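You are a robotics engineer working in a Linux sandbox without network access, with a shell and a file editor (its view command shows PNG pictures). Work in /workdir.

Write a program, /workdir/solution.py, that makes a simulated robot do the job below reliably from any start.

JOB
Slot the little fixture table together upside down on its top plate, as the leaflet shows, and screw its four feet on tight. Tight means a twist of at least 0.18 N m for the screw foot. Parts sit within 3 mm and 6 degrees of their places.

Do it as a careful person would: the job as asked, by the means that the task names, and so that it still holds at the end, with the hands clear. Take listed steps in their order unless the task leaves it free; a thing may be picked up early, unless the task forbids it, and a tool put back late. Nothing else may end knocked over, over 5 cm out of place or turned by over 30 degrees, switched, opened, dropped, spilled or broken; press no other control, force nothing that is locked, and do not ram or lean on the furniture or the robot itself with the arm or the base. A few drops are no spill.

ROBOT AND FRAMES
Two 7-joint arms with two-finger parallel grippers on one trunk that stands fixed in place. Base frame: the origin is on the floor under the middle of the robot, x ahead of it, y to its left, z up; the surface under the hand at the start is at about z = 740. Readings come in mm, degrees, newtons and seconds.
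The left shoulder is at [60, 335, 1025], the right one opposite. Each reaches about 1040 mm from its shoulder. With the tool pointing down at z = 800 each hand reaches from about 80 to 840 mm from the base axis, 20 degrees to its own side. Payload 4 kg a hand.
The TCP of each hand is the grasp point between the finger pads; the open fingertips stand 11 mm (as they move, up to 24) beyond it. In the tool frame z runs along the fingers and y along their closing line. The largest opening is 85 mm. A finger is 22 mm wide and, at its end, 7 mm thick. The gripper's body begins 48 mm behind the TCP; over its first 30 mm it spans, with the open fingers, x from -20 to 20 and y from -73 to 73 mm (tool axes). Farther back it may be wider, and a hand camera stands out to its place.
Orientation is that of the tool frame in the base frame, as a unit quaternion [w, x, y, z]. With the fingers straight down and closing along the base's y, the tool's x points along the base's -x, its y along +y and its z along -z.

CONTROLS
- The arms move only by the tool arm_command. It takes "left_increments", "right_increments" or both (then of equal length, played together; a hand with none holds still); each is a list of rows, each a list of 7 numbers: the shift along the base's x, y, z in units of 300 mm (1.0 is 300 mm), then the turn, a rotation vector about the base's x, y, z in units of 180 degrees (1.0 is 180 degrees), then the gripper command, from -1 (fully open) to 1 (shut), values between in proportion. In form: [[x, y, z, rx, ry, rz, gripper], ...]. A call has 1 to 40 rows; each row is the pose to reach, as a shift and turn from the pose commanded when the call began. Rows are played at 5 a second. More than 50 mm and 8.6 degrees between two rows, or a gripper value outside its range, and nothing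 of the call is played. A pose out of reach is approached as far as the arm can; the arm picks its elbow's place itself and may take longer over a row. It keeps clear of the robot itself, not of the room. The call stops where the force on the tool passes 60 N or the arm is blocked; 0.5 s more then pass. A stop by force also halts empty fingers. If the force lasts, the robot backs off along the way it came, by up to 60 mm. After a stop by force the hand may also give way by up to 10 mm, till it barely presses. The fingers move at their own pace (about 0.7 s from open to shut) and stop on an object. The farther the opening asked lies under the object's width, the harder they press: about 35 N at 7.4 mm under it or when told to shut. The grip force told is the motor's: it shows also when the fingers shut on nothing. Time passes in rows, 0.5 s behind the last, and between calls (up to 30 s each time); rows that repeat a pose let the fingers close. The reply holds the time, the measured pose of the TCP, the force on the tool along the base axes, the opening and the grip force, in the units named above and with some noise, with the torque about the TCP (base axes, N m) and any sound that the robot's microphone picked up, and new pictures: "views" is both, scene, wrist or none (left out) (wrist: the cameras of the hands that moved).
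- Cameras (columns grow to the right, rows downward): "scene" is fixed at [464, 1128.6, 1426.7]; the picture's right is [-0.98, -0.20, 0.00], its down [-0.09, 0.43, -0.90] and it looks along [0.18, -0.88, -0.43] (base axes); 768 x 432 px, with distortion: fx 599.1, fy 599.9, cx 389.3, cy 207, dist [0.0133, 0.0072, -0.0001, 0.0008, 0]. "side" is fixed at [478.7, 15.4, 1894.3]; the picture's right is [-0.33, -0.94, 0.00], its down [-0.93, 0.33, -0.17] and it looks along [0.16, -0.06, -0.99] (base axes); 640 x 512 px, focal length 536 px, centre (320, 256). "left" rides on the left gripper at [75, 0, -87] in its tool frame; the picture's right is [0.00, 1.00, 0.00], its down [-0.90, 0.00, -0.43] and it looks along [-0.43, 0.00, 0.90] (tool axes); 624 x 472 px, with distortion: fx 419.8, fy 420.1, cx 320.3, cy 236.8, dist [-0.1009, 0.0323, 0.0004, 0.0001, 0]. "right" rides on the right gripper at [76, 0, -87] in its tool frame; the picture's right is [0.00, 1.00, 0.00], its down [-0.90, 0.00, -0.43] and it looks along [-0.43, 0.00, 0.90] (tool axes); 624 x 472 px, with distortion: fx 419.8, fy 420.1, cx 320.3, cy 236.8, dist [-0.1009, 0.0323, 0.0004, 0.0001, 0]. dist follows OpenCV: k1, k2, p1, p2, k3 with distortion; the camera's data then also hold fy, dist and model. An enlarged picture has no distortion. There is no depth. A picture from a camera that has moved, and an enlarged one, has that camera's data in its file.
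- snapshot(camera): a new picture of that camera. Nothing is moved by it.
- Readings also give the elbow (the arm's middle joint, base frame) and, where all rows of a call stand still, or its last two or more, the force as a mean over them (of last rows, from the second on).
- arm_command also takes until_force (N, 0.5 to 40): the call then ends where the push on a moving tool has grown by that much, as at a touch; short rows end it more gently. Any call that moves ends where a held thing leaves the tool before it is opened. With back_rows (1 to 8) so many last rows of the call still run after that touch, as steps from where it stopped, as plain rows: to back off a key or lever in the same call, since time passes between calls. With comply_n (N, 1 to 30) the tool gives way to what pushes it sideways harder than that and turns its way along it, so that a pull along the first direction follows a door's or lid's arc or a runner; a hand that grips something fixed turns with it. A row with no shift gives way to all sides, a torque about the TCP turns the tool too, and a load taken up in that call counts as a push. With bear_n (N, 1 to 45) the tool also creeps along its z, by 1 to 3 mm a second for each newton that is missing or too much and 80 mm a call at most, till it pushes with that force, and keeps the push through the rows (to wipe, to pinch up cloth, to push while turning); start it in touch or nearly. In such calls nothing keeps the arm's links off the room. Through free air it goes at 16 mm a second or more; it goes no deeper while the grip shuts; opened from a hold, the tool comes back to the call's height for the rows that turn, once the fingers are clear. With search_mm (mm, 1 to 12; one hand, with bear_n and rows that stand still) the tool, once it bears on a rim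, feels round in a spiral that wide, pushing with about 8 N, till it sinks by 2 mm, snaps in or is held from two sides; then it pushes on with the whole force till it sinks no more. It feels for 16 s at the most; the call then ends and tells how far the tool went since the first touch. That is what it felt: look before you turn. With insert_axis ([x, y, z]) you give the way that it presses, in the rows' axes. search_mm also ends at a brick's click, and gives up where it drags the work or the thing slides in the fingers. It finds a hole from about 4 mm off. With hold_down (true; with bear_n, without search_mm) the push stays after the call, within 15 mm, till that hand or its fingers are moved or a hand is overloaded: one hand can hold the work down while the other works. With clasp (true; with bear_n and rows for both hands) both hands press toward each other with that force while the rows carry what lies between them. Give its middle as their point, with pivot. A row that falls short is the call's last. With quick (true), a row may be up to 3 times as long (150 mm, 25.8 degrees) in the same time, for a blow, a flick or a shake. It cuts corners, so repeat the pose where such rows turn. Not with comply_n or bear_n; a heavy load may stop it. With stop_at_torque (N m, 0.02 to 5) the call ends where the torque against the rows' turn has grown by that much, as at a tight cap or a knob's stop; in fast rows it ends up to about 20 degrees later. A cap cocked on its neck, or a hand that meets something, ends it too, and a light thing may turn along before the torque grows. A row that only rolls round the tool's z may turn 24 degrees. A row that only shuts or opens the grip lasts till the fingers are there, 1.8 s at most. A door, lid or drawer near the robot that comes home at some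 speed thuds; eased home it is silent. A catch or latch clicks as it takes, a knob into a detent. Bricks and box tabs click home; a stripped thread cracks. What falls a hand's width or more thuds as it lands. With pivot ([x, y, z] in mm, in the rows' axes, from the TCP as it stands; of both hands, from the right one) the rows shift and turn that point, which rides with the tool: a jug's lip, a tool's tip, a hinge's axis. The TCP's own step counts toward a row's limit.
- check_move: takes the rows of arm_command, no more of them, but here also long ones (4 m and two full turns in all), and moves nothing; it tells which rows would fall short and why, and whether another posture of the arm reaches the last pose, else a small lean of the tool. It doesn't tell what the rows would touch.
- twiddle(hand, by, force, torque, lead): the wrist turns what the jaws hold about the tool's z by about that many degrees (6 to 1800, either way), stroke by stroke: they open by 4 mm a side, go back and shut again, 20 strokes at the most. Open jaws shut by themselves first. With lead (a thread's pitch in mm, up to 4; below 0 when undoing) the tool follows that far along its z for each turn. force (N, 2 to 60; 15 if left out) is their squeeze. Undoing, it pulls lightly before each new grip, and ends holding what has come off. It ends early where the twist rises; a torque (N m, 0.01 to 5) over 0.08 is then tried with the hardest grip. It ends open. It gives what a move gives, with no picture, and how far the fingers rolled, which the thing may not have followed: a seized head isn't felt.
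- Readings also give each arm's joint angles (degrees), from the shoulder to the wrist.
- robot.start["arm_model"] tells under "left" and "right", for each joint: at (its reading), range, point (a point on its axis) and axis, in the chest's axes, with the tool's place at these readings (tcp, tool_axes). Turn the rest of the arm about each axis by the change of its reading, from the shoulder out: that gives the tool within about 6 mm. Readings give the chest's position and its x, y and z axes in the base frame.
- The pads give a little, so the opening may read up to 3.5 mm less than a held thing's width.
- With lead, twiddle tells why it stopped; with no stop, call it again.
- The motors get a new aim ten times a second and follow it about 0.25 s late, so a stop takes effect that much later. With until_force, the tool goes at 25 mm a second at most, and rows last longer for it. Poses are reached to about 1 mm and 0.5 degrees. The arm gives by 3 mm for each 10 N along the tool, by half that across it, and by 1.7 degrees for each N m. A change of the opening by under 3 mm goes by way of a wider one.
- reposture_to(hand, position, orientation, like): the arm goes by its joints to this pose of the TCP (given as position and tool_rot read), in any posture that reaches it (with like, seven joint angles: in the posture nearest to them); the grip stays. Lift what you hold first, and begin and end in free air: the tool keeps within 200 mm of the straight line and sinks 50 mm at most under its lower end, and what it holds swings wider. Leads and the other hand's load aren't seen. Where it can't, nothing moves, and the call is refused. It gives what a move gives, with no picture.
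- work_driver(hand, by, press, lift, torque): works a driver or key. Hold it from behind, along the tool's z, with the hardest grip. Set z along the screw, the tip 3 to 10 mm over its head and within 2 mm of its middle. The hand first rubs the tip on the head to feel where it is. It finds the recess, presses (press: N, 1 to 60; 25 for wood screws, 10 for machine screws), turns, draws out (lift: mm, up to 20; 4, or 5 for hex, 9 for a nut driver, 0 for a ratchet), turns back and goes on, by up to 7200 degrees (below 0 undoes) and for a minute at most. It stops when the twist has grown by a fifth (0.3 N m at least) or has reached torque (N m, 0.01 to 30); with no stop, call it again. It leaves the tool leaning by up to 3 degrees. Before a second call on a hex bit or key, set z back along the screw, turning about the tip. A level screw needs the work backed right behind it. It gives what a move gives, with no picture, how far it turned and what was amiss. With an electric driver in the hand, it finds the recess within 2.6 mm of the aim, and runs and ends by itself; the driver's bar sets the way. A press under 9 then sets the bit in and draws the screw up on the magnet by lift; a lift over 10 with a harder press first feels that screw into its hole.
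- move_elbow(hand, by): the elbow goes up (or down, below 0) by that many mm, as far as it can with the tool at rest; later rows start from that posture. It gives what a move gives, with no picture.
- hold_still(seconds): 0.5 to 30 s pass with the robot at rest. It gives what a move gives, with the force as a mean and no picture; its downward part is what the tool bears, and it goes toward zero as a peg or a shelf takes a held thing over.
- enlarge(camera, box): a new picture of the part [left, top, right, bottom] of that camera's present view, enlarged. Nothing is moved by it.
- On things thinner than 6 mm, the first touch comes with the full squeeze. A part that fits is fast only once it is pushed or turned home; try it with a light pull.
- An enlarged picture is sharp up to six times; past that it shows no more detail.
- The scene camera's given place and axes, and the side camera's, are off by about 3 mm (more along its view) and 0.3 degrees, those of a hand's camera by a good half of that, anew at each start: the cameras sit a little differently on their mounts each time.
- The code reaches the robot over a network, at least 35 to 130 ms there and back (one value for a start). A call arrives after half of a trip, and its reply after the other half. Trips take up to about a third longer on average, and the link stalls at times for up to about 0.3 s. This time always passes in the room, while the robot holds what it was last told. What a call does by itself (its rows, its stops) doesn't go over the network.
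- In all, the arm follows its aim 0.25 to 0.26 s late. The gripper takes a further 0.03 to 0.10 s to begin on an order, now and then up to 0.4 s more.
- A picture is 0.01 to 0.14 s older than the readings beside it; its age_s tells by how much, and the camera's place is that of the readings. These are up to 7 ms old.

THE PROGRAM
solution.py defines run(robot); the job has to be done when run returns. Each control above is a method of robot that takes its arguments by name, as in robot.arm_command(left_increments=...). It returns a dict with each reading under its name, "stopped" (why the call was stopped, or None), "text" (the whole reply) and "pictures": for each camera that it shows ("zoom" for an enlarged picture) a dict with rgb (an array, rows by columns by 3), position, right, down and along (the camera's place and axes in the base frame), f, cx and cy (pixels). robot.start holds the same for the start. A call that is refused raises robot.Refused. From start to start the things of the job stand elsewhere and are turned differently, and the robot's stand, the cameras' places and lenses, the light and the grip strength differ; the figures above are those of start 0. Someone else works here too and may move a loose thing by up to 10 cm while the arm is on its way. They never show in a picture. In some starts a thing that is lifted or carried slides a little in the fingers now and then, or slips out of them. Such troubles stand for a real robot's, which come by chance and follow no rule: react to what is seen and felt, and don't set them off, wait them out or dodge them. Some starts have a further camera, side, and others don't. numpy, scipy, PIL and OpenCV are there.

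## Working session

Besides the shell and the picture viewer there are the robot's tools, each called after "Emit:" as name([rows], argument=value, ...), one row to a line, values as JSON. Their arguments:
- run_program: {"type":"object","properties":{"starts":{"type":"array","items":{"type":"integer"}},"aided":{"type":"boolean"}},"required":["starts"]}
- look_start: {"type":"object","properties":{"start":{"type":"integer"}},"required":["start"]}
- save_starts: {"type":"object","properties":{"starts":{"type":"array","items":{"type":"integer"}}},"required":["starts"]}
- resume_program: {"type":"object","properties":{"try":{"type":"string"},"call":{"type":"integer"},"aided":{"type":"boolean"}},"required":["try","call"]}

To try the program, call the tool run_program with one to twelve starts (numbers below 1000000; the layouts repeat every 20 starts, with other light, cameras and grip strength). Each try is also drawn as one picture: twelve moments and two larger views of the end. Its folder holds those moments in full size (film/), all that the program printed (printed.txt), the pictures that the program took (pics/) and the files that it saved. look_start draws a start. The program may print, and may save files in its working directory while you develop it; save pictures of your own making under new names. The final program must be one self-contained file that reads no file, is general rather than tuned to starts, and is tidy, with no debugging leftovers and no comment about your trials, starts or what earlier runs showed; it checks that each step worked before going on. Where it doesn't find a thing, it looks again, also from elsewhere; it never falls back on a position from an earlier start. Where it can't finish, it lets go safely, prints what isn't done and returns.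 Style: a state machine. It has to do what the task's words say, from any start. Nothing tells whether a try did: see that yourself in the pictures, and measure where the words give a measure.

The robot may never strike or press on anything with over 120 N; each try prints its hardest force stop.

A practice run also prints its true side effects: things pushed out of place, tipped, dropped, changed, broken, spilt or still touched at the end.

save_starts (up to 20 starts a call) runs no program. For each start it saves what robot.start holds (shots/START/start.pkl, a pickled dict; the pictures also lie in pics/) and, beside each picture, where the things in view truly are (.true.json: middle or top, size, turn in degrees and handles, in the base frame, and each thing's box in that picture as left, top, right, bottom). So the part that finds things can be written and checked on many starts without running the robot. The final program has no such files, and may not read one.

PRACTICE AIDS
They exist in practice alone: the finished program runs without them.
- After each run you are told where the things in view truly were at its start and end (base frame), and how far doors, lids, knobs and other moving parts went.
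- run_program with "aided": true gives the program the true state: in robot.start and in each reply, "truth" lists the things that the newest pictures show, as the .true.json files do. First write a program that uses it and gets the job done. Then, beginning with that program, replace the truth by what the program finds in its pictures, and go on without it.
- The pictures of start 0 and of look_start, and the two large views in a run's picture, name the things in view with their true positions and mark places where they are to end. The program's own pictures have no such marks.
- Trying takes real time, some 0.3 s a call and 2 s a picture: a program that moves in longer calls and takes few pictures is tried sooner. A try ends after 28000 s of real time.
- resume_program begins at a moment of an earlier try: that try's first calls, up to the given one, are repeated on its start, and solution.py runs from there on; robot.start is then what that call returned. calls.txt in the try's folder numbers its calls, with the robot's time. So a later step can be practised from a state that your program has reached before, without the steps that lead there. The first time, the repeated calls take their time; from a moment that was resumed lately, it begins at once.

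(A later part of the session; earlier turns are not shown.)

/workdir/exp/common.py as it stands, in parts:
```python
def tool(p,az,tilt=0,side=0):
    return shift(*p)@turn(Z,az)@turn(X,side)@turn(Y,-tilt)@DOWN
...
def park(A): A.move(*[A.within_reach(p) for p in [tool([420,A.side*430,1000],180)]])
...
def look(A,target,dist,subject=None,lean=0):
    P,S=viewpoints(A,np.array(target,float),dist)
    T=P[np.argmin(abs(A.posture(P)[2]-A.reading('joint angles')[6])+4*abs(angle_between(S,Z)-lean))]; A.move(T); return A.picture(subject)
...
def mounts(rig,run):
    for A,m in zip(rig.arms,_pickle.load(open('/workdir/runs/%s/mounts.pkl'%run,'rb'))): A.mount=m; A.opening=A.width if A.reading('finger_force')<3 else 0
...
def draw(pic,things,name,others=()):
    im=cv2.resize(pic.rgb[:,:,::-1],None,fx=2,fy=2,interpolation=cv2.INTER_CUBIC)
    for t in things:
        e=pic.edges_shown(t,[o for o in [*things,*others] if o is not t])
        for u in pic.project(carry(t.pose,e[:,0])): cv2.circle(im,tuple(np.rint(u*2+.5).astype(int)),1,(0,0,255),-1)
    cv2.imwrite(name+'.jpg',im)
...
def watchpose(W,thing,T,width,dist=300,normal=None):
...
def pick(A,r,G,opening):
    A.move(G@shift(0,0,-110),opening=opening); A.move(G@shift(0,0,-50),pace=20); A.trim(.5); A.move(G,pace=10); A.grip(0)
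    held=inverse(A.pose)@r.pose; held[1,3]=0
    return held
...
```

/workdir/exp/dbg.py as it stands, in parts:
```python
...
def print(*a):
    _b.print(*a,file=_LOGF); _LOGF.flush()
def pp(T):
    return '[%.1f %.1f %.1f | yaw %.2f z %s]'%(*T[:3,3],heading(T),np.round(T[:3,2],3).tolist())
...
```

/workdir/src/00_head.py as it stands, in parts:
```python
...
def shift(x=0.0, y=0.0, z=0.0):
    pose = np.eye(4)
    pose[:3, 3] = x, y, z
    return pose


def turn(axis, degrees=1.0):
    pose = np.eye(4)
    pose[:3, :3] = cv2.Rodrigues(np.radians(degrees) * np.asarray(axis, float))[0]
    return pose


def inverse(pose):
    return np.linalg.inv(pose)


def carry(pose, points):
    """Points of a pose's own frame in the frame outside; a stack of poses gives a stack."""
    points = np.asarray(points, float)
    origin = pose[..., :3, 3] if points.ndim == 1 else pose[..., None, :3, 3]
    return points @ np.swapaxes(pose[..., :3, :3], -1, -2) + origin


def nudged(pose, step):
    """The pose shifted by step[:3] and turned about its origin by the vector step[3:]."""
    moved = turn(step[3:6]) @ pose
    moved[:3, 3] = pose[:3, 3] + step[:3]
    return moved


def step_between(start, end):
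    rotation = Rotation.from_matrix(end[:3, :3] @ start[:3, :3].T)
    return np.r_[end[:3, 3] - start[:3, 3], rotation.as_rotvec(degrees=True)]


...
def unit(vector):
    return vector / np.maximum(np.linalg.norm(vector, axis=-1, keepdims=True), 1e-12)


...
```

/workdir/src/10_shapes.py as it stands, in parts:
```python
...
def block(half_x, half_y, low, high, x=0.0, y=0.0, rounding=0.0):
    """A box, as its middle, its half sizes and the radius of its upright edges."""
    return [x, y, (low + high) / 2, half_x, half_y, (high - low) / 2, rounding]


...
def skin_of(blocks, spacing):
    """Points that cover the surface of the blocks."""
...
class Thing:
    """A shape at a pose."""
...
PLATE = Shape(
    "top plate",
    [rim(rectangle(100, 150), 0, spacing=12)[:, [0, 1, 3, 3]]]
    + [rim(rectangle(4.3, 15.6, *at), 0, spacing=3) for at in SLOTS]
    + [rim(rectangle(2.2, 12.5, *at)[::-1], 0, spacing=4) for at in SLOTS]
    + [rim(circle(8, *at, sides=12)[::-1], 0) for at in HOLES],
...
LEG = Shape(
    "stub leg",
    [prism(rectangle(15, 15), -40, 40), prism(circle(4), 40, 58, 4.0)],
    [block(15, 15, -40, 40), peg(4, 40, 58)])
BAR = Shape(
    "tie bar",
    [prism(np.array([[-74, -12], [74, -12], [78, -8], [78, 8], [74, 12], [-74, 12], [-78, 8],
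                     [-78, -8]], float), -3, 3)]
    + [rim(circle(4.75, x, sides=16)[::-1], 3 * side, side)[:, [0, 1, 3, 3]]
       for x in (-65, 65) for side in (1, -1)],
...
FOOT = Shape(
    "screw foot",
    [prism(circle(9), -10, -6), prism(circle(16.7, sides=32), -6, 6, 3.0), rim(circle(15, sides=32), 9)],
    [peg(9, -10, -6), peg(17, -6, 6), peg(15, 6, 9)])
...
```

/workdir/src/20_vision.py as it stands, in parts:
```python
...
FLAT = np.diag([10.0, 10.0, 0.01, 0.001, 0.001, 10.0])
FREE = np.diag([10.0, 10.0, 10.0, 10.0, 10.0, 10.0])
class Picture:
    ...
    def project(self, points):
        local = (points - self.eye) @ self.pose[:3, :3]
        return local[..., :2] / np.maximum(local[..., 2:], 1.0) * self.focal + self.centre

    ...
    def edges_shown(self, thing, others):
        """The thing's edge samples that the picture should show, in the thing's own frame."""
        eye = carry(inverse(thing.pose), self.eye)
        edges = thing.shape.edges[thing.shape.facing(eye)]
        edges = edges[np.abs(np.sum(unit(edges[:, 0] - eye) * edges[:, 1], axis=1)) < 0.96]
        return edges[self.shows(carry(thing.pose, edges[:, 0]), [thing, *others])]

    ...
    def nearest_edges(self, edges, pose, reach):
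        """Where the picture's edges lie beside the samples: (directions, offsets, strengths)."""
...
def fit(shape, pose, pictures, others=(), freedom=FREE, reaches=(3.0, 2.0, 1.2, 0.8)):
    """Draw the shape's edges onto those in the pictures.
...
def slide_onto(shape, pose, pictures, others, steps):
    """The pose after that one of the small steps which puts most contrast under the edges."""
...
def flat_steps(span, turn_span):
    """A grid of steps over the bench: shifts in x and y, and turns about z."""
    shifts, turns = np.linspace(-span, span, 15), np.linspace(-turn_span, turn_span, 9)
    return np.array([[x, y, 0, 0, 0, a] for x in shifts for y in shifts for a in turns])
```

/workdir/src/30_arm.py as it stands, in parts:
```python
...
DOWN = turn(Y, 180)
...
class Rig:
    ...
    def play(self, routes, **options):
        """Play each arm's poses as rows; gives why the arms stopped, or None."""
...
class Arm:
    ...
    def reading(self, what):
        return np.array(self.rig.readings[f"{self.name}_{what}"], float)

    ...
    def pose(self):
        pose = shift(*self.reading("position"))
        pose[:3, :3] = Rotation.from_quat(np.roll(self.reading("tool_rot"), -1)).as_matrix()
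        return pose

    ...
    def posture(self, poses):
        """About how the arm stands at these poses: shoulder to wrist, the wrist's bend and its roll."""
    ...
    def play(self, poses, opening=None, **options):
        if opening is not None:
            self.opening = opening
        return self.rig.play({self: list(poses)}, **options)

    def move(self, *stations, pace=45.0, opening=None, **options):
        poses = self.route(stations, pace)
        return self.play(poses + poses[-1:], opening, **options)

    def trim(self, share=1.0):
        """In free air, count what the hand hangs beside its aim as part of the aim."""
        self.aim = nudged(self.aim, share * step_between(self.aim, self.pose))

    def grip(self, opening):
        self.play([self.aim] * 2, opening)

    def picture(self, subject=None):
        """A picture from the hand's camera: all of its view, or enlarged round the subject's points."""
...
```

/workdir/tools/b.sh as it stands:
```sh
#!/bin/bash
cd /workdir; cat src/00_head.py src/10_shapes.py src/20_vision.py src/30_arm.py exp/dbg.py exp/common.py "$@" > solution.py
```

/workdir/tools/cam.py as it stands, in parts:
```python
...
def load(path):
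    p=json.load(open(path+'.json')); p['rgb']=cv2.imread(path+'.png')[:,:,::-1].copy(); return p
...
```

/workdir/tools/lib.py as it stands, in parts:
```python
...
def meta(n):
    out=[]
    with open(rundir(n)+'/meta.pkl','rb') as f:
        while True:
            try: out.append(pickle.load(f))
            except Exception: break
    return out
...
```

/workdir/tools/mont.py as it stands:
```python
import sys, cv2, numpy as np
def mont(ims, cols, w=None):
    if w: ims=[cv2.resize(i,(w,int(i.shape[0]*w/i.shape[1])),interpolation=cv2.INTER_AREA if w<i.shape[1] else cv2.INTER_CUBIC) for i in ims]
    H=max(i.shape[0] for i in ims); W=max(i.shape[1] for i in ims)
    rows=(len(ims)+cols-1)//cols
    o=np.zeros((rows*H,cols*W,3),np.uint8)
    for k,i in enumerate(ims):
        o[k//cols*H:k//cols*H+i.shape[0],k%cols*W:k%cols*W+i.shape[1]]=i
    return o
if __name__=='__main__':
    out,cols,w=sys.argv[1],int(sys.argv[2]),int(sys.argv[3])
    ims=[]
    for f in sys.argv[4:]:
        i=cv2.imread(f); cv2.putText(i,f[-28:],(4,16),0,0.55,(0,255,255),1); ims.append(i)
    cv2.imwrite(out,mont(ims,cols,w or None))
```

View /workdir/v/a.png

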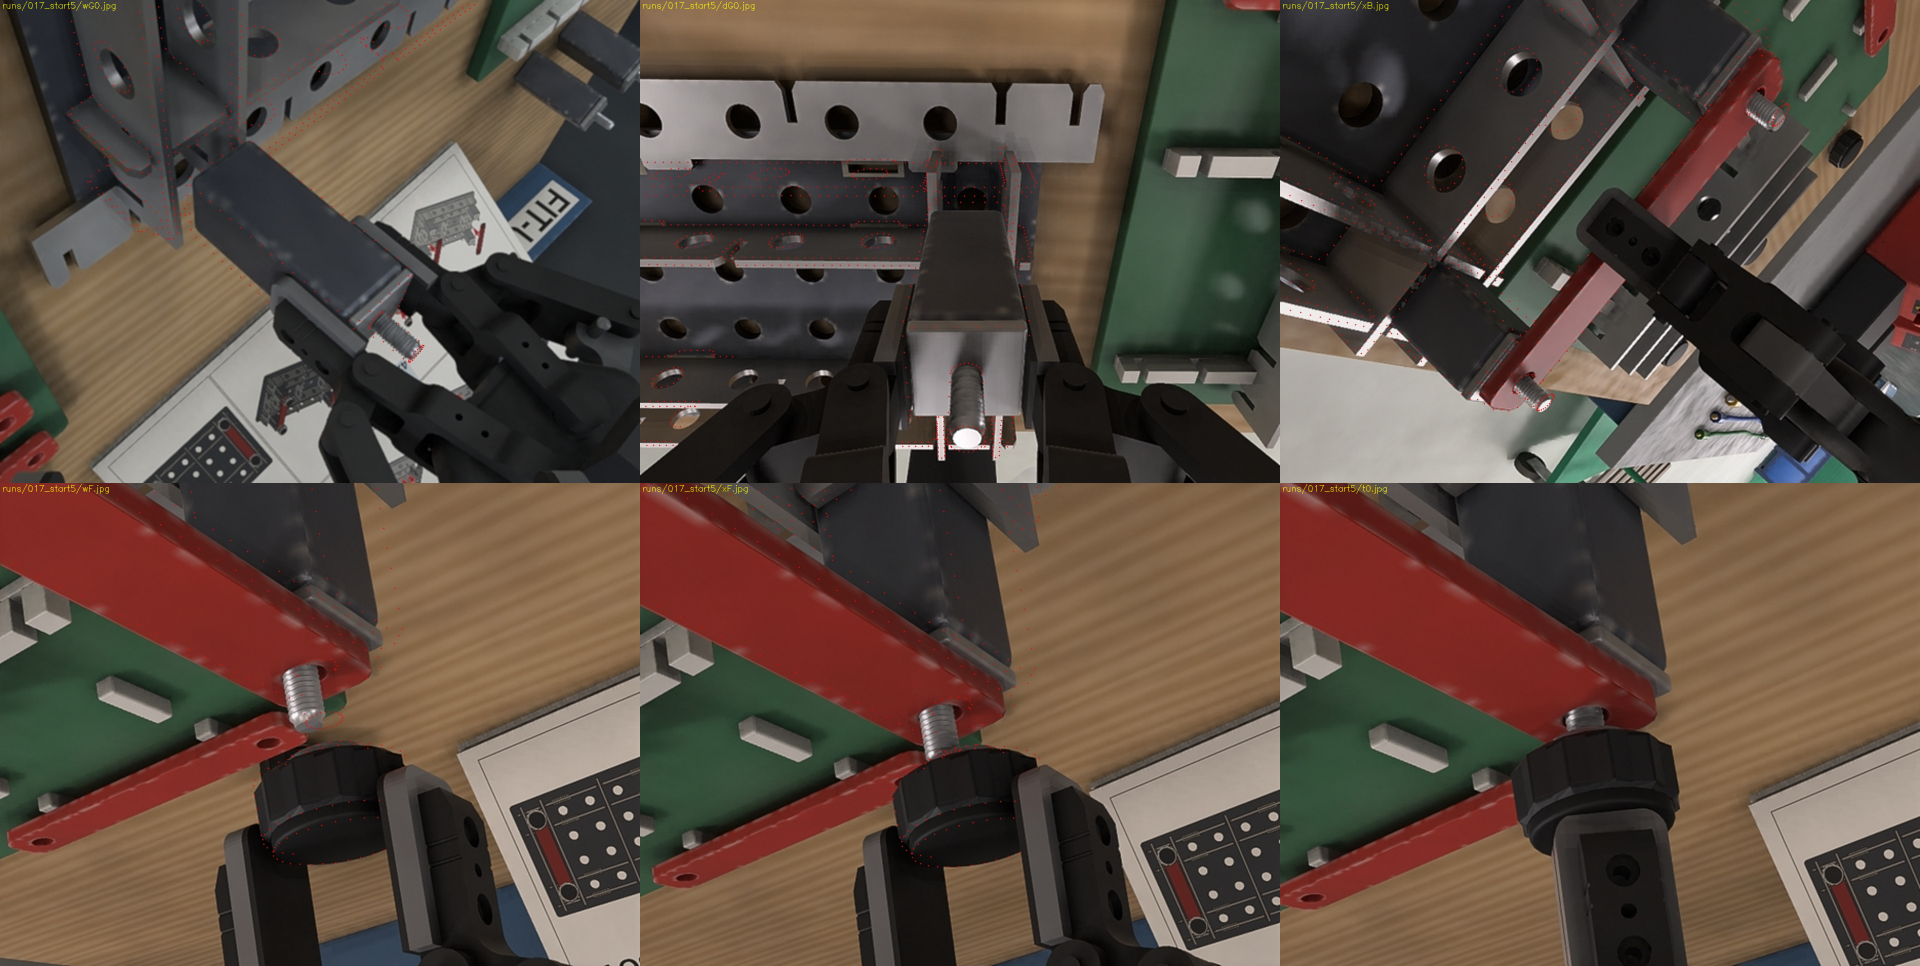

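```bash
cd /workdir && grep -E "#(199|200|201|202|203|209|21[0-9]) " -A1 runs/017_start5/log.txt | cut -c1-120; cat > exp/e8.py <<'E'
def main(rig):
    L,R=rig.arms; mounts(rig,'017_start5'); plate=shift(604.3,88.8,744.9)@turn(Z,.1)
    park(R); R.trim()
    r=Thing(FOOT,shift(669,-386,749))
    pics=[look(R,r.middle,200),look(R,r.middle,200,lean=40)]
    r.pose,s=fit(FOOT,r.pose,pics,[],FLAT); print(pp(r.pose),s)
    held=pick(R,r,r.pose@tool([0,0,16],180),55)
    R.move(shift(0,0,150)@R.aim)
    stud=Thing(LEG,plate@shift(65,-115,40)); bar=Thing(BAR,plate@shift(0,-115,83))
    Ts=np.array([stud.pose@shift(0,0,68)@turn(Z,a)@inverse(held) for a in range(0,360,10)])
    T=Ts[np.argmin(abs(R.posture(Ts)[2]-140))]
    R.move(shift(0,0,50)@T); R.move(shift(0,0,10)@T,pace=10); R.trim()
    r.pose=R.pose@held
    L.move(watchpose(L,r,R.pose,R.width,dist=240),opening=85)
    box=carry(r.pose,skin_of([block(30,30,-45,15)],100))
    draw(R.picture(),[r,stud,bar],'o'); draw(L.picture(box),[r,stud,bar],'t')
    R.move(shift(0,0,-12)@T,pace=2.5,until_force=5); print('ERR',step_between(T,R.pose),R.reading('joint angles'))
    for k in range(10):
        T=shift(0,0,-3 if k==0 else 0)@R.aim
        s=R.play([T@shift(0,0,1.25*a/360)@turn(Z,a) for a in range(0,281,20)],stop_at_torque=.12); print(R.reading('joint angles'))
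        if k<3 or s: draw(L.picture(box),[],'t%d'%k)
        if s: break
        R.grip(44); T=R.aim
        R.play([T@turn(Z,-a) for a in np.linspace(0,280,13)[1:]]); R.grip(0)
    for k in range(6):
        T=R.aim; R.play([T@turn(Z,a) for a in (2,4,4)])
    draw(L.picture(box),[],'tz')
    R.grip(50); R.move(shift(0,0,60)@R.aim)
E
tools/b.sh exp/e8.py
```

```text
   #199 r t407/333 n=2 [766.3, -201.8, 778.7] F [0.4, -0.3, -0.3] T [0.01, 0.03, 0.03] w 23.9 35.8
        off [-1.2   0.06 -0.3  -0.81 -0.16 -1.63]
   #200 r t409/335 n=8 [763.9, -202.6, 894.9] F [0.0, -0.5, -1.7] T [0.02, 0.01, -0.04] w 23.9 36.0 right hand out of re
        off [ -3.6   -0.74 -35.1   -0.49  -0.65  -1.63]
   #201 r t412/338 n=15 [603.1, -25.2, 898.0] F [-0.5, -1.3, -2.5] T [0.04, -0.03, 0.0] w 23.9 35.6
        off [ -2.87   0.2  -32.57  -0.76   0.46  -1.42]
   #202 r t414/340 n=6 [604.3, -25.7, 843.4] F [-1.1, -1.5, 8.8] T [-0.06, -0.05, 0.14] w 23.9 35.5
        off [ -1.67  -0.3  -27.17  -0.87   0.11  -1.19]
--
   #203 l t417/346 n=13 [568.5, 94.8, 931.8] F [1.0, -0.9, 0.5] T [-0.01, 0.02, 0.03] w 85.1 0.0
        off [ 1.77 -0.18 -0.06  0.24  0.08  0.2 ]
--
   #209 r t423/355 n=2 [605.4, -24.7, 843.7] F [0.5, 0.3, -0.8] T [0.04, -0.02, 0.02] w 45.4 0.1
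        off [-0.77  0.74  0.18 -0.03  0.27  0.03]
   #210 r t425/356 n=5 [605.2, -24.4, 913.2] F [0.0, -0.9, 0.3] T [0.03, 0.01, 0.04] w 45.4 0.1
        off [-0.97  1.04 -0.32 -0.03  0.27  0.03]
   #211 r t428/358 n=12 [419.8, -430.3, 1001.3] F [-0.5, -0.5, 1.2] T [0.01, -0.03, -0.02] w 45.4 0.1
        off [-0.2  -0.3   1.3   0.11 -0.11  0.11]
   #212 r t430/359 n=7 [620.5, -400.6, 847.2] F [0.0, 0.4, 0.2] T [-0.01, -0.01, 0.01] w 45.4 0.1
        off [-0.3  -0.31  1.17  0.25 -0.03 -0.13]
   #213 r picture
   #214 r t432/360 n=7 [655.9, -340.2, 847.5] F [-0.6, -0.1, -0.4] T [0.01, -0.01, -0.01] w 45.4 0.0
        off [-0.03 -0.76  0.49  0.15 -0.18  0.04]
   #215 r picture
[667.8 -385.8 750.0 | yaw 0.08 z [0.0, -0.0, 1.0]] 0.73918635
   #216 r t434/362 n=7 [668.0, -386.7, 876.5] F [0.3, 0.1, 0.3] T [-0.01, 0.05, 0.01] w 55.2 0.1
        off [ 0.18 -0.89  1.5   0.11 -0.23 -0.08]
   #217 r t435/363 n=5 [668.1, -386.8, 815.3] F [0.2, -0.2, 0.4] T [0.03, -0.02, 0.02] w 55.2 0.1
        off [ 0.28 -0.99  0.3   0.   -0.11 -0.08]
   #218 r t437/364 n=7 [667.6, -385.2, 771.2] F [-2.6, 1.0, 8.2] T [0.25, 0.09, 0.08] w 56.0 2.0
        off [-0.22  0.61  6.2   0.46 -0.23  0.15]
   #219 r t439/365 n=2 [669.4, -383.2, 774.9] F [-1.6, 3.0, 13.2] T [0.27, 0.11, -0.03] w 34.3 36.6
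        off [ 1.58  2.61  9.9   0.69 -0.23 -0.08]
```

Emit:
resume_program(try="017_start5", call=210)

```text
start 5: the program ran to its end; ended at 567 s after 64 calls; force stops 0; side effects: none; picture: runs/018_start5/film.png
truly, at the start (base frame, mm): long rib middle [669.0, 398.0, 775.0], turned 2.0 degrees; long rib middle [670.0, 363.0, 775.0], turned 2.0 degrees; long rib middle [671.0, 328.0, 775.0], turned 2.0 degrees; long rib middle [673.0, 293.0, 775.0], turned 2.0 degrees; cross rib middle [630.0, -131.0, 774.0], turned 0.0 degrees; cross rib middle [630.0, -166.0, 774.0], turned 0.0 degrees; cross rib middle [630.0, -201.0, 774.0], turned 0.0 degrees; cross rib middle [630.0, -236.0, 774.0], turned 0.0 degrees; cross rib middle [629.0, -271.0, 774.0], turned 0.0 degrees; stub leg middle [642.0, 547.0, 789.0], turned 116.0 degrees; stub leg middle [885.0, 474.0, 789.0], turned 124.0 degrees; stub leg middle [892.0, 408.0, 789.0], turned 47.0 degrees; stub leg middle [535.0, 240.0, 755.0], turned -48.0 degrees; tie bar middle [768.0, -201.0, 762.0], turned -90.0 degrees; tie bar middle [822.0, -202.0, 762.0], turned -90.0 degrees; screw foot middle [669.0, -386.0, 749.0], turned -6.0 degrees
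truly, at the end (base frame, mm): long rib middle [522.0, 89.0, 761.0], turned -90.0 degrees; long rib middle [557.0, 89.0, 761.0], turned -90.0 degrees; long rib middle [651.0, 88.0, 761.0], turned -90.0 degrees; long rib middle [707.0, 58.0, 748.0], turned -90.0 degrees; cross rib middle [603.0, -44.0, 766.0], turned -1.0 degrees; cross rib middle [604.0, -8.0, 766.0], turned 0.0 degrees; cross rib middle [630.0, -201.0, 774.0], turned 0.0 degrees; cross rib middle [630.0, -236.0, 774.0], turned 0.0 degrees; cross rib middle [630.0, -271.0, 774.0], turned 0.0 degrees; stub leg middle [540.0, -26.0, 795.0], turned 90.0 degrees; stub leg middle [885.0, 474.0, 789.0], turned 124.0 degrees; stub leg middle [892.0, 408.0, 789.0], turned 47.0 degrees; stub leg middle [670.0, -27.0, 795.0], turned 87.0 degrees; tie bar middle [605.0, -26.0, 829.0], turned 180.0 degrees; tie bar middle [822.0, -202.0, 762.0], turned -90.0 degrees; screw foot middle [670.0, -27.0, 841.0], turned 70.0 degrees
```

```bash
cd /workdir && cat $(tools/last)/log.txt | cut -c1-250; tail -2 $(tools/last)/calls.txt
```

```text
   #3 r t428/320 n=12 [419.7, -430.3, 1001.1] F [-0.9, -0.1, 0.3] T [0.0, -0.01, -0.03] w 45.4 0.2
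        off [-0.3  -0.3   1.1   0.23  0.   -0.46]
   #4 r t430/321 n=7 [621.0, -400.2, 844.6] F [-0.8, -0.7, -1.5] T [0.01, -0.01, -0.02] w 45.4 0.1
        off [ 0.2   0.09 -0.43 -0.24  0.02  0.04]
   #5 r picture
   #6 r t432/323 n=7 [655.6, -339.7, 845.5] F [0.1, 0.6, -0.8] T [-0.04, -0.06, 0.06] w 45.4 0.1
        off [-0.33 -0.26 -0.51 -0.23  0.19  0.32]
   #7 r picture
[667.9 -386.5 749.0 | yaw 0.60 z [-0.0, -0.0, 1.0]] 0.7703136
   #8 r t434/325 n=7 [668.7, -386.8, 875.3] F [0.2, 0.6, 0.0] T [0.01, 0.0, 0.0] w 55.2 0.1
        off [ 0.82 -0.35  0.3  -0.23  0.11  0.2 ]
   #9 r t436/326 n=5 [668.4, -387.2, 814.8] F [0.8, 0.2, -0.4] T [0.03, -0.03, -0.02] w 55.2 0.0
        off [ 0.52 -0.75 -0.2  -0.23  0.11  0.2 ]
   #10 r t437/327 n=6 [667.9, -384.6, 770.8] F [-3.0, 1.4, 9.6] T [0.37, 0.12, 0.1] w 56.1 3.1
        off [ 0.02  1.85  5.8   0.46 -0.34  0.43]
   #11 r t439/328 n=2 [669.4, -384.2, 775.0] F [-3.5, 1.1, 15.0] T [0.32, 0.12, 0.08] w 33.5 35.7
        off [ 1.52  2.25 10.    0.57 -0.23  0.31]
   #12 r t440/330 n=5 [667.8, -385.7, 914.8] F [-0.8, -0.2, -0.2] T [0.01, 0.01, 0.0] w 33.5 35.7
        off [-0.08  0.75 -0.2   0.   -0.23  0.09]
   #13 r t446/334 n=26 [666.8, -25.4, 927.8] F [-0.3, 0.1, -0.7] T [0.02, 0.0, 0.0] w 33.5 36.0
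        off [-1.21  0.17 -1.08 -0.03 -0.05 -0.17]
   #14 r t448/336 n=6 [667.5, -26.1, 888.0] F [0.0, -0.1, -0.5] T [0.01, 0.01, -0.02] w 33.5 35.2
        off [-0.51 -0.53 -0.88 -0.03 -0.05 -0.17]
watch [-0.81  0.47  0.34] 0.8833333333333333 359.09964130176337 37.196094494617306 59.23047318190588 162
   #15 l t451/338 n=13 [564.4, 23.2, 956.6] F [0.1, 0.8, 0.3] T [-0.01, 0.01, 0.01] w 84.9 0.1
        off [-0.85  0.78 -0.05 -0.23  0.03 -0.02]
   #16 r picture
   #17 l picture
   #18 r t453/341 until_force=5 n=10 [667.8, -24.9, 878.9] F [-0.2, -0.2, 0.3] T [-0.02, -0.02, -0.05] w 33.5 35.4 stopped in row 7 (right hand): touch
        off [ 0.08  0.97  0.03 -0.01 -0.02  0.39]
ERR [-0.21  0.67  0.02 -0.03 -0.05  0.3 ] [ 14.   71.3 -66.1  33.4  60.3  93.8 126.5]
   #19 r t459/352 stop_at_torque=0.12 n=15 [668.5, -25.1, 874.2] F [1.1, -1.6, -2.0] T [-0.21, -0.19, -0.01] w 33.5 34.9
        off [ 0.78  0.78 -0.7  -0.54 -0.36  0.31]
[  39.2   65.5   48.9   36.5  -42.3   88.9 -122. ]
   #20 l picture
   #21 r t460/354 n=2 [668.0, -25.3, 874.7] F [0.3, 0.7, -0.2] T [0.03, 0.01, -0.04] w 44.7 0.0
        off [ 0.28  0.58 -0.2  -0.14  0.07  0.3 ]
   #22 r t465/357 n=12 [668.1, -24.8, 874.6] F [-0.4, 0.8, -1.0] T [0.03, -0.02, -0.03] w 44.7 0.1
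        off [ 0.38  1.08 -0.3   0.35  0.18  0.62]
   #23 r t466/359 n=2 [668.2, -25.2, 874.5] F [0.9, -1.0, 1.0] T [-0.07, -0.04, -0.02] w 32.9 35.4
        off [ 0.48  0.68 -0.4   0.11  0.08  0.28]
   #24 r t472/369 stop_at_torque=0.12 n=15 [668.5, -25.0, 873.6] F [1.8, -0.5, -0.2] T [-0.02, -0.2, 0.03] w 32.9 36.0
        off [ 0.79  0.89 -0.33 -0.35 -0.22  0.31]
[  38.7   65.2   46.7   36.4  -40.5   88.5 -122.4]
   #25 l picture
   #26 r t473/371 n=2 [667.5, -25.7, 873.7] F [-0.4, 0.2, 0.3] T [0.02, 0.01, 0.03] w 44.2 0.0
        off [-0.21  0.19 -0.23 -0.26 -0.16  0.56]
   #27 r t478/374 n=12 [667.8, -24.9, 873.2] F [0.2, 1.4, 0.2] T [0.0, -0.05, 0.05] w 44.2 0.1
        off [ 0.09  0.99 -0.73  0.1  -0.03  0.62]
   #28 r t479/375 n=2 [668.1, -25.5, 874.2] F [-0.4, -0.5, 0.9] T [-0.06, -0.01, 0.0] w 34.0 35.8
        off [ 0.39  0.39  0.27 -0.01 -0.02  0.28]
   #29 r t484/385 stop_at_torque=0.12 n=15 [668.5, -25.4, 873.1] F [0.9, -0.5, 1.3] T [-0.06, -0.22, -0.03] w 33.8 36.3
        off [ 0.79  0.5   0.15 -0.26 -0.16  0.31]
[  38.7   65.2   47.    36.7  -40.8   88.4 -122.2]
   #30 l picture
   #31 r t486/387 n=2 [668.3, -25.1, 872.9] F [-0.1, 0.6, -0.3] T [-0.02, -0.02, 0.04] w 44.6 0.1
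        off [ 0.59  0.8  -0.05 -0.26 -0.16  0.4 ]
   #32 r t491/391 n=12 [668.0, -25.0, 872.9] F [0.3, 0.0, 0.2] T [-0.01, 0.02, 0.03] w 44.6 0.1
        off [ 0.29  0.9  -0.05  0.24  0.19  0.62]
   #33 r t492/392 n=2 [667.8, -25.0, 872.9] F [0.4, -1.5, -0.3] T [-0.04, 0.0, -0.01] w 33.5 35.9
        off [ 0.09  0.9  -0.05  0.12  0.2   0.51]
   #34 r t498/401 stop_at_torque=0.12 n=15 [668.4, -25.2, 872.2] F [1.4, -1.3, -0.3] T [-0.07, -0.19, 0.02] w 33.5 36.1
        off [ 0.7   0.71  0.22 -0.48 -0.04  0.05]
[  38.7   65.5   47.3   36.2  -41.1   88.8 -122.6]
   #35 r t499/403 n=2 [667.6, -24.8, 872.4] F [0.1, 0.1, -0.1] T [0.02, 0.02, 0.03] w 44.6 0.1
        off [-0.1   1.11  0.42 -0.02  0.29  0.14]
   #36 r t504/406 n=12 [668.1, -25.3, 871.2] F [0.2, 0.7, -0.7] T [-0.03, 0.03, -0.02] w 44.6 0.1
        off [ 0.4   0.61 -0.78 -0.01 -0.02  0.39]
   #37 r t505/407 n=2 [667.6, -25.2, 871.9] F [0.1, -0.5, 1.5] T [-0.02, -0.02, 0.01] w 32.6 36.1
        off [-0.1   0.71 -0.08 -0.01 -0.02  0.39]
   #38 r t510/417 stop_at_torque=0.12 n=15 [668.7, -24.4, 871.3] F [1.6, -0.2, 0.3] T [-0.03, -0.16, -0.01] w 32.6 35.4
        off [ 1.    1.52  0.29 -0.48 -0.04  0.63]
[  40.2   66.9   54.8   36.4  -47.9   90.4 -120.3]
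   #39 r t511/418 n=2 [667.9, -25.6, 870.8] F [1.0, -0.4, 0.4] T [-0.05, 0.01, 0.01] w 43.5 0.1
        off [ 0.2   0.32 -0.21 -0.32 -0.07  0.05]
   #40 r t517/421 n=12 [668.1, -25.5, 870.1] F [-0.4, 0.0, 0.2] T [0.0, -0.02, 0.01] w 43.5 0.1
        off [ 0.4   0.42 -0.91  0.12  0.2   0.39]
   #41 r t518/422 n=2 [668.0, -25.2, 870.7] F [0.5, -0.7, 0.0] T [-0.01, -0.01, 0.02] w 33.6 36.2
        off [ 0.3   0.72 -0.31  0.12  0.2   0.51]
   #42 r t523/432 stop_at_torque=0.12 n=15 [668.5, -24.9, 870.0] F [1.5, -1.6, -0.1] T [-0.09, -0.18, 0.03] w 33.6 35.6
        off [ 0.81  1.03 -0.04 -0.42 -0.13  0.4 ]
[  39.4   65.9   49.5   36.8  -43.    88.8 -121.6]
   #43 r t524/433 n=2 [667.6, -24.8, 869.8] F [0.2, -0.9, -0.7] T [0.0, 0.0, 0.02] w 44.3 0.0
        off [-0.09  1.13 -0.24 -0.26 -0.16  0.4 ]
   #44 r t530/436 n=12 [668.2, -25.5, 869.3] F [-0.1, 0.7, 0.1] T [0.01, 0.02, 0.02] w 44.3 0.0
        off [ 0.51  0.43 -0.74 -0.    0.1   0.51]
   #45 r t531/437 n=2 [668.2, -25.3, 869.5] F [0.5, 0.2, -0.8] T [0.01, 0.02, -0.01] w 33.8 35.8
        off [ 0.51  0.63 -0.54 -0.    0.1   0.51]
   #46 r t536/447 stop_at_torque=0.12 n=15 [668.2, -24.9, 868.7] F [1.7, -0.5, 0.1] T [-0.12, -0.18, -0.03] w 33.8 36.3
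        off [ 0.51  1.04 -0.37 -0.32 -0.06  0.47]
[  39.5   65.9   49.8   37.1  -43.4   88.6 -121.2]
   #47 r t537/448 n=2 [667.7, -25.4, 868.5] F [0.5, -0.3, 0.0] T [0.01, 0.03, -0.02] w 44.4 0.1
        off [ 0.01  0.54 -0.57 -0.23  0.    0.05]
   #48 r t542/451 n=12 [668.0, -25.0, 868.6] F [0.9, 0.0, 1.2] T [0.0, 0.04, 0.0] w 44.4 0.2
        off [ 0.31  0.94 -0.47  0.1  -0.03  0.51]
   #49 r t544/452 n=2 [668.1, -25.2, 868.5] F [-0.1, -0.5, 0.0] T [0.0, 0.03, 0.03] w 32.9 36.0
        off [ 0.41  0.74 -0.57 -0.01 -0.02  0.51]
   #50 r t549/465 stop_at_torque=0.12 n=15 [668.6, -24.8, 867.6] F [1.4, -1.5, 0.4] T [-0.05, -0.23, 0.03] w 32.9 35.9
        off [ 0.92  1.15 -0.49 -0.32 -0.06  0.31]
[  39.8   66.3   51.7   37.1  -45.1   89.  -121. ]
   #51 r t550/466 n=2 [667.6, -25.6, 867.7] F [0.3, 0.6, -1.1] T [0.0, 0.01, -0.03] w 44.3 0.1
        off [-0.08  0.35 -0.39 -0.26 -0.16  0.31]
   #52 r t555/470 n=12 [667.8, -25.4, 867.4] F [-0.8, 1.0, -0.4] T [-0.01, -0.01, 0.05] w 44.3 0.1
        off [ 0.12  0.55 -0.69  0.12  0.2   0.39]
   #53 r t556/471 n=2 [668.2, -25.5, 867.6] F [-0.7, -0.3, 1.0] T [0.03, 0.0, 0.02] w 33.5 35.3
        off [ 0.52  0.45 -0.49  0.24  0.19  0.28]
   #54 r t558/473 stop_at_torque=0.12 n=15 [667.7, -24.7, 867.7] F [-1.5, 0.8, -0.2] T [0.05, -0.03, -0.07] w 33.5 34.6 stopped in row 3 (right hand): the torque grew by the amount asked; the commanded pose is now the measured one
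        off [0. 0. 0. 0. 0. 0.]
[ 15.8  67.6 -46.4  35.   41.9  87.4 125.9]
   #55 l picture
   #56 r t559/476 n=3 [668.8, -25.3, 867.5] F [0.3, 0.4, -0.5] T [0.09, 0.03, 0.0] w 32.9 34.7
        off [ 1.1  -0.6  -0.2  -0.3   0.17  0.29]
   #57 r t560/478 n=3 [668.8, -25.5, 867.5] F [-0.8, 0.4, -0.6] T [-0.02, 0.02, 0.12] w 32.9 34.1
        off [ 1.1  -0.8  -0.2  -0.17  0.16  0.33]
   #58 r t561/480 n=3 [668.7, -25.4, 867.5] F [0.1, 0.1, -0.4] T [0.02, 0.03, 0.19] w 33.1 33.7
        off [ 1.   -0.7  -0.2  -0.03  0.14  0.71]
   #59 r t562/483 n=3 [668.6, -25.2, 867.5] F [0.0, -0.1, 0.2] T [0.07, 0.04, 0.11] w 33.1 33.4
        off [ 0.9  -0.5  -0.2  -0.41  0.01  0.35]
   #60 r t563/486 n=3 [668.6, -25.4, 867.6] F [0.3, 0.0, -0.2] T [0.02, 0.02, 0.2] w 33.1 33.5
        off [ 0.9  -0.7  -0.1  -0.39  0.03  0.68]
   #61 r t564/489 n=3 [668.4, -25.4, 867.6] F [1.3, -0.5, 0.1] T [0.0, -0.01, 0.4] w 33.1 33.6
        off [ 0.7  -0.7  -0.1  -0.26  0.01  0.95]
   #62 l picture
   #63 r t566/491 n=2 [668.5, -25.4, 867.6] F [-0.7, 0.8, 0.1] T [0.03, 0.0, -0.01] w 49.9 0.1
        off [ 0.8  -0.7  -0.1  -0.26  0.    0.22]
   #64 r t567/492 n=3 [668.4, -25.3, 928.9] F [0.2, 0.6, 0.0] T [0.0, 0.0, 0.0] w 49.9 0.1
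        off [ 0.7  -0.6   1.2  -0.26  0.01  0.44]
273 565.8 s arm_command
274 566.9 s arm_command
```

```bash
cd /workdir
cat > exp/ba2.py <<'E'
exec(open('/workdir/tools/lib.py').read())
def study(run,plate,n=8):
    M=meta(run); P=[p for p in pics(run,[k for kind,k,d in M if kind=='pic'][:n]).values()]
    obs=[]
    for p in P:
        q=slide_onto(PLATE,plate,[p],[],flat_steps(4,.5)); q,s=fit(PLATE,q,[p],[],FREE,(2,1.5,1,1))
        e=p.edges_shown(Thing(PLATE,q),[]); ac,off,w=p.nearest_edges(e,q,1.2)
        pts=carry(q,e[:,0])+ac*off[:,None]; u=p.project(pts); nrm=unit(p.project(pts+e[:,1]@q[:3,:3].T)-u)[:,::-1]*[1,-1]
        k=w>.5; obs.append((int(p.arm=='right'),p.hands[0].pose,inverse(p.hands[0].pose)@p.pose,e[k,0],((u-p.centre)/p.focal)[k],nrm[k]))
    for name,sig in (('none',[0,0,0,0,0]),('f',[1,0,0,0,0]),('f c',[1,1,1,0,0]),('f c k',[1,1,1,1,0]),('all',[1,1,1,1,1])):
        def res(q,parts=False):
            out=[]; pl=nudged(plate,np.r_[q[0:2],q[2],0,0,q[3]])
            for i,(k,T,m,X_,u,nrm) in enumerate(obs):
                a=q[4+11*k:15+11*k]; f,cx,cy,k1,asp=a[6:]*sig/100
                C=nudged(T,q[26+6*i:32+6*i]*[.2,.2,.2,.07,.07,.07])@nudged(m,a[:6])
                c=carry(inverse(C)@pl,X_); v=c[:,:2]/c[:,2:]; v=v*(1+f+k1*(v**2).sum(1,keepdims=True))*[1,1+asp]+[cx,cy]
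                out.append(((v-u)*nrm).sum(1)*420/1.0)
            if parts: return np.concatenate(out)
            return np.concatenate(out+[q[26:],q[4:26]/20,[q[2]/20]])
        r=optimize.least_squares(res,np.zeros(26+6*len(obs)),loss='soft_l1'); q=r.x
        print(name,'px %.3f'%np.std(res(q,True)),'tcp rms',np.sqrt((q[26:].reshape(-1,6)**2).mean(0)),'plate',q[:4]); print('    ',q[4:15],q[15:26])
study(17,shift(700,90,746)); study(10,shift(700,-10,746))
E
python3 exp/ba2.py; python3 -c "
import pickle
for n in (0,5,9):
  s=pickle.load(open('shots/%d/start.pkl'%n,'rb')); print(s['chest position'],s['chest axes'],s['arm_model']['left']['range'])"
```

```text
none px 0.423 tcp rms [0.58 0.39 0.91 0.62 1.55 0.44] plate [ 0.35 -0.39  0.2   0.03]
     [-0.95  0.34  2.47 -0.14  0.08  0.02  0.   -0.    0.    0.   -0.  ] [ 2.75 -1.21 -2.13 -0.26 -0.1   0.03  0.   -0.   -0.   -0.    0.  ]
f px 0.423 tcp rms [0.57 0.39 0.91 0.61 1.56 0.45] plate [ 0.34 -0.39  0.21  0.03]
     [-0.97  0.35  2.53 -0.13  0.08  0.02 -0.02  0.    0.    0.    0.  ] [ 2.84 -1.23 -2.36 -0.26 -0.1   0.02  0.08 -0.   -0.    0.   -0.  ]
f c px 0.414 tcp rms [0.57 0.32 1.12 0.61 1.5  0.5 ] plate [ 0.28 -0.39  0.44  0.05]
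     [-0.34  1.25  3.21 -0.25  0.26 -0.05 -0.09  0.54 -0.62  0.    0.  ] [ 2.72 -1.26 -0.63 -0.23  0.11  0.02 -0.39 -0.07 -0.58  0.    0.  ]
f c k px 0.423 tcp rms [0.45 0.31 0.78 0.66 1.28 0.47] plate [ 0.27 -0.41  0.18  0.02]
     [-0.19  0.99  2.19 -0.22  0.53 -0.01  0.14  0.38 -1.    1.37 -0.  ] [ 3.02 -1.21 -1.53 -0.24  0.33  0.04 -0.18 -0.05 -0.93  1.22  0.  ]
all px 0.416 tcp rms [0.43 0.37 0.6  0.62 1.18 0.55] plate [ 0.24 -0.4   0.05 -0.  ]
     [-0.36  0.67  2.46 -0.22  0.4   0.    0.14  0.27 -0.79  1.13 -0.16] [ 2.82 -1.63 -1.58 -0.26  0.19  0.07 -0.1  -0.14 -0.62  0.95 -0.16]
none px 0.422 tcp rms [0.33 0.22 0.69 0.57 1.51 0.54] plate [ 0.37 -0.22  0.02 -0.05]
     [ 0.37  0.77  1.24  0.17  0.01 -0.07 -0.    0.    0.   -0.    0.  ] [ 1.24 -0.82 -0.8   0.07  0.07  0.    0.    0.    0.    0.   -0.  ]
f px 0.421 tcp rms [0.28 0.23 0.74 0.57 1.41 0.54] plate [ 0.36 -0.22 -0.01 -0.04]
     [ 0.03  0.7   2.06  0.16  0.   -0.08 -0.28 -0.   -0.   -0.   -0.  ] [ 1.55 -0.87 -1.57  0.06  0.07 -0.01  0.28 -0.   -0.    0.    0.  ]
f c px 0.420 tcp rms [0.36 0.22 0.68 0.59 1.46 0.54] plate [ 0.39 -0.22 -0.03 -0.02]
     [ 0.26  0.51  2.27  0.21  0.06 -0.07 -0.28 -0.15 -0.21 -0.   -0.  ] [ 1.36 -0.95  0.06  0.1   0.22 -0.01 -0.13 -0.08 -0.42  0.    0.  ]
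f c k px 0.425 tcp rms [0.28 0.24 0.54 0.53 1.17 0.5 ] plate [ 0.36 -0.22 -0.21 -0.05]
     [ 0.44  0.6   1.29  0.18  0.38 -0.06 -0.09 -0.09 -0.69  1.53 -0.  ] [ 1.59 -0.87 -0.65  0.09  0.46  0.01  0.02 -0.03 -0.82  1.23  0.  ]
all px 0.423 tcp rms [0.28 0.23 0.62 0.52 1.09 0.55] plate [ 0.38 -0.21 -0.35 -0.03]
     [ 0.19  0.78  1.5   0.18  0.34 -0.09 -0.11 -0.04 -0.57  1.44 -0.09] [ 1.46 -1.13 -0.64  0.09  0.39  0.01  0.07 -0.1  -0.66  1.09 -0.08]
[-0.1, 0.0, 1024.9] [[1.0, 0.0, 0.0], [0.0, 1.0, 0.0], [0.0, 0.0, 1.0]] [[-175.0, 175.0], [-126.0, 126.0], [-175.0, 175.0], [2.0, 145.0], [-175.0, 175.0], [-117.0, 117.0], [-175.0, 175.0]]
[0.0, 0.2, 1024.9] [[1.0, -0.0004, 0.0], [0.0004, 1.0, 0.0], [0.0, 0.0, 1.0]] [[-175.0, 175.0], [-126.0, 126.0], [-175.0, 175.0], [2.0, 145.0], [-175.0, 175.0], [-117.0, 117.0], [-175.0, 175.0]]
[0.1, -0.0, 1024.8] [[1.0, -0.0004, 0.0], [0.0004, 1.0, 0.0], [0.0, 0.0, 1.0]] [[-175.0, 175.0], [-126.0, 126.0], [-175.0, 175.0], [2.0, 145.0], [-175.0, 175.0], [-117.0, 117.0], [-175.0, 175.0]]
```

```bash
cd /workdir; cat > exp/e9.py <<'E'
def sight(A,target,dist,lean):
    T=turn(Y,-lean)@turn(Z,180)@DOWN@turn(Y,15)
    T[:3,3]=np.array(target)+dist*turn(Y,-lean)[:3,2]-T[:3,:3]@A.mount[:3,3]
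    return T
def main(rig):
    print(_time.time())
    for A in rig.arms:
        for x,y,lean in ((600,560,5),(600,340,5),(600,100,5),(850,100,30),(850,340,30),(850,560,30)):
            T=sight(A,[x,y*A.side,740],440,lean); A.move(T); print(np.array(A.posture(T)),A.reading('joint angles')); A.picture()
E
tools/b.sh exp/e9.py
```

```text
(no output)
```

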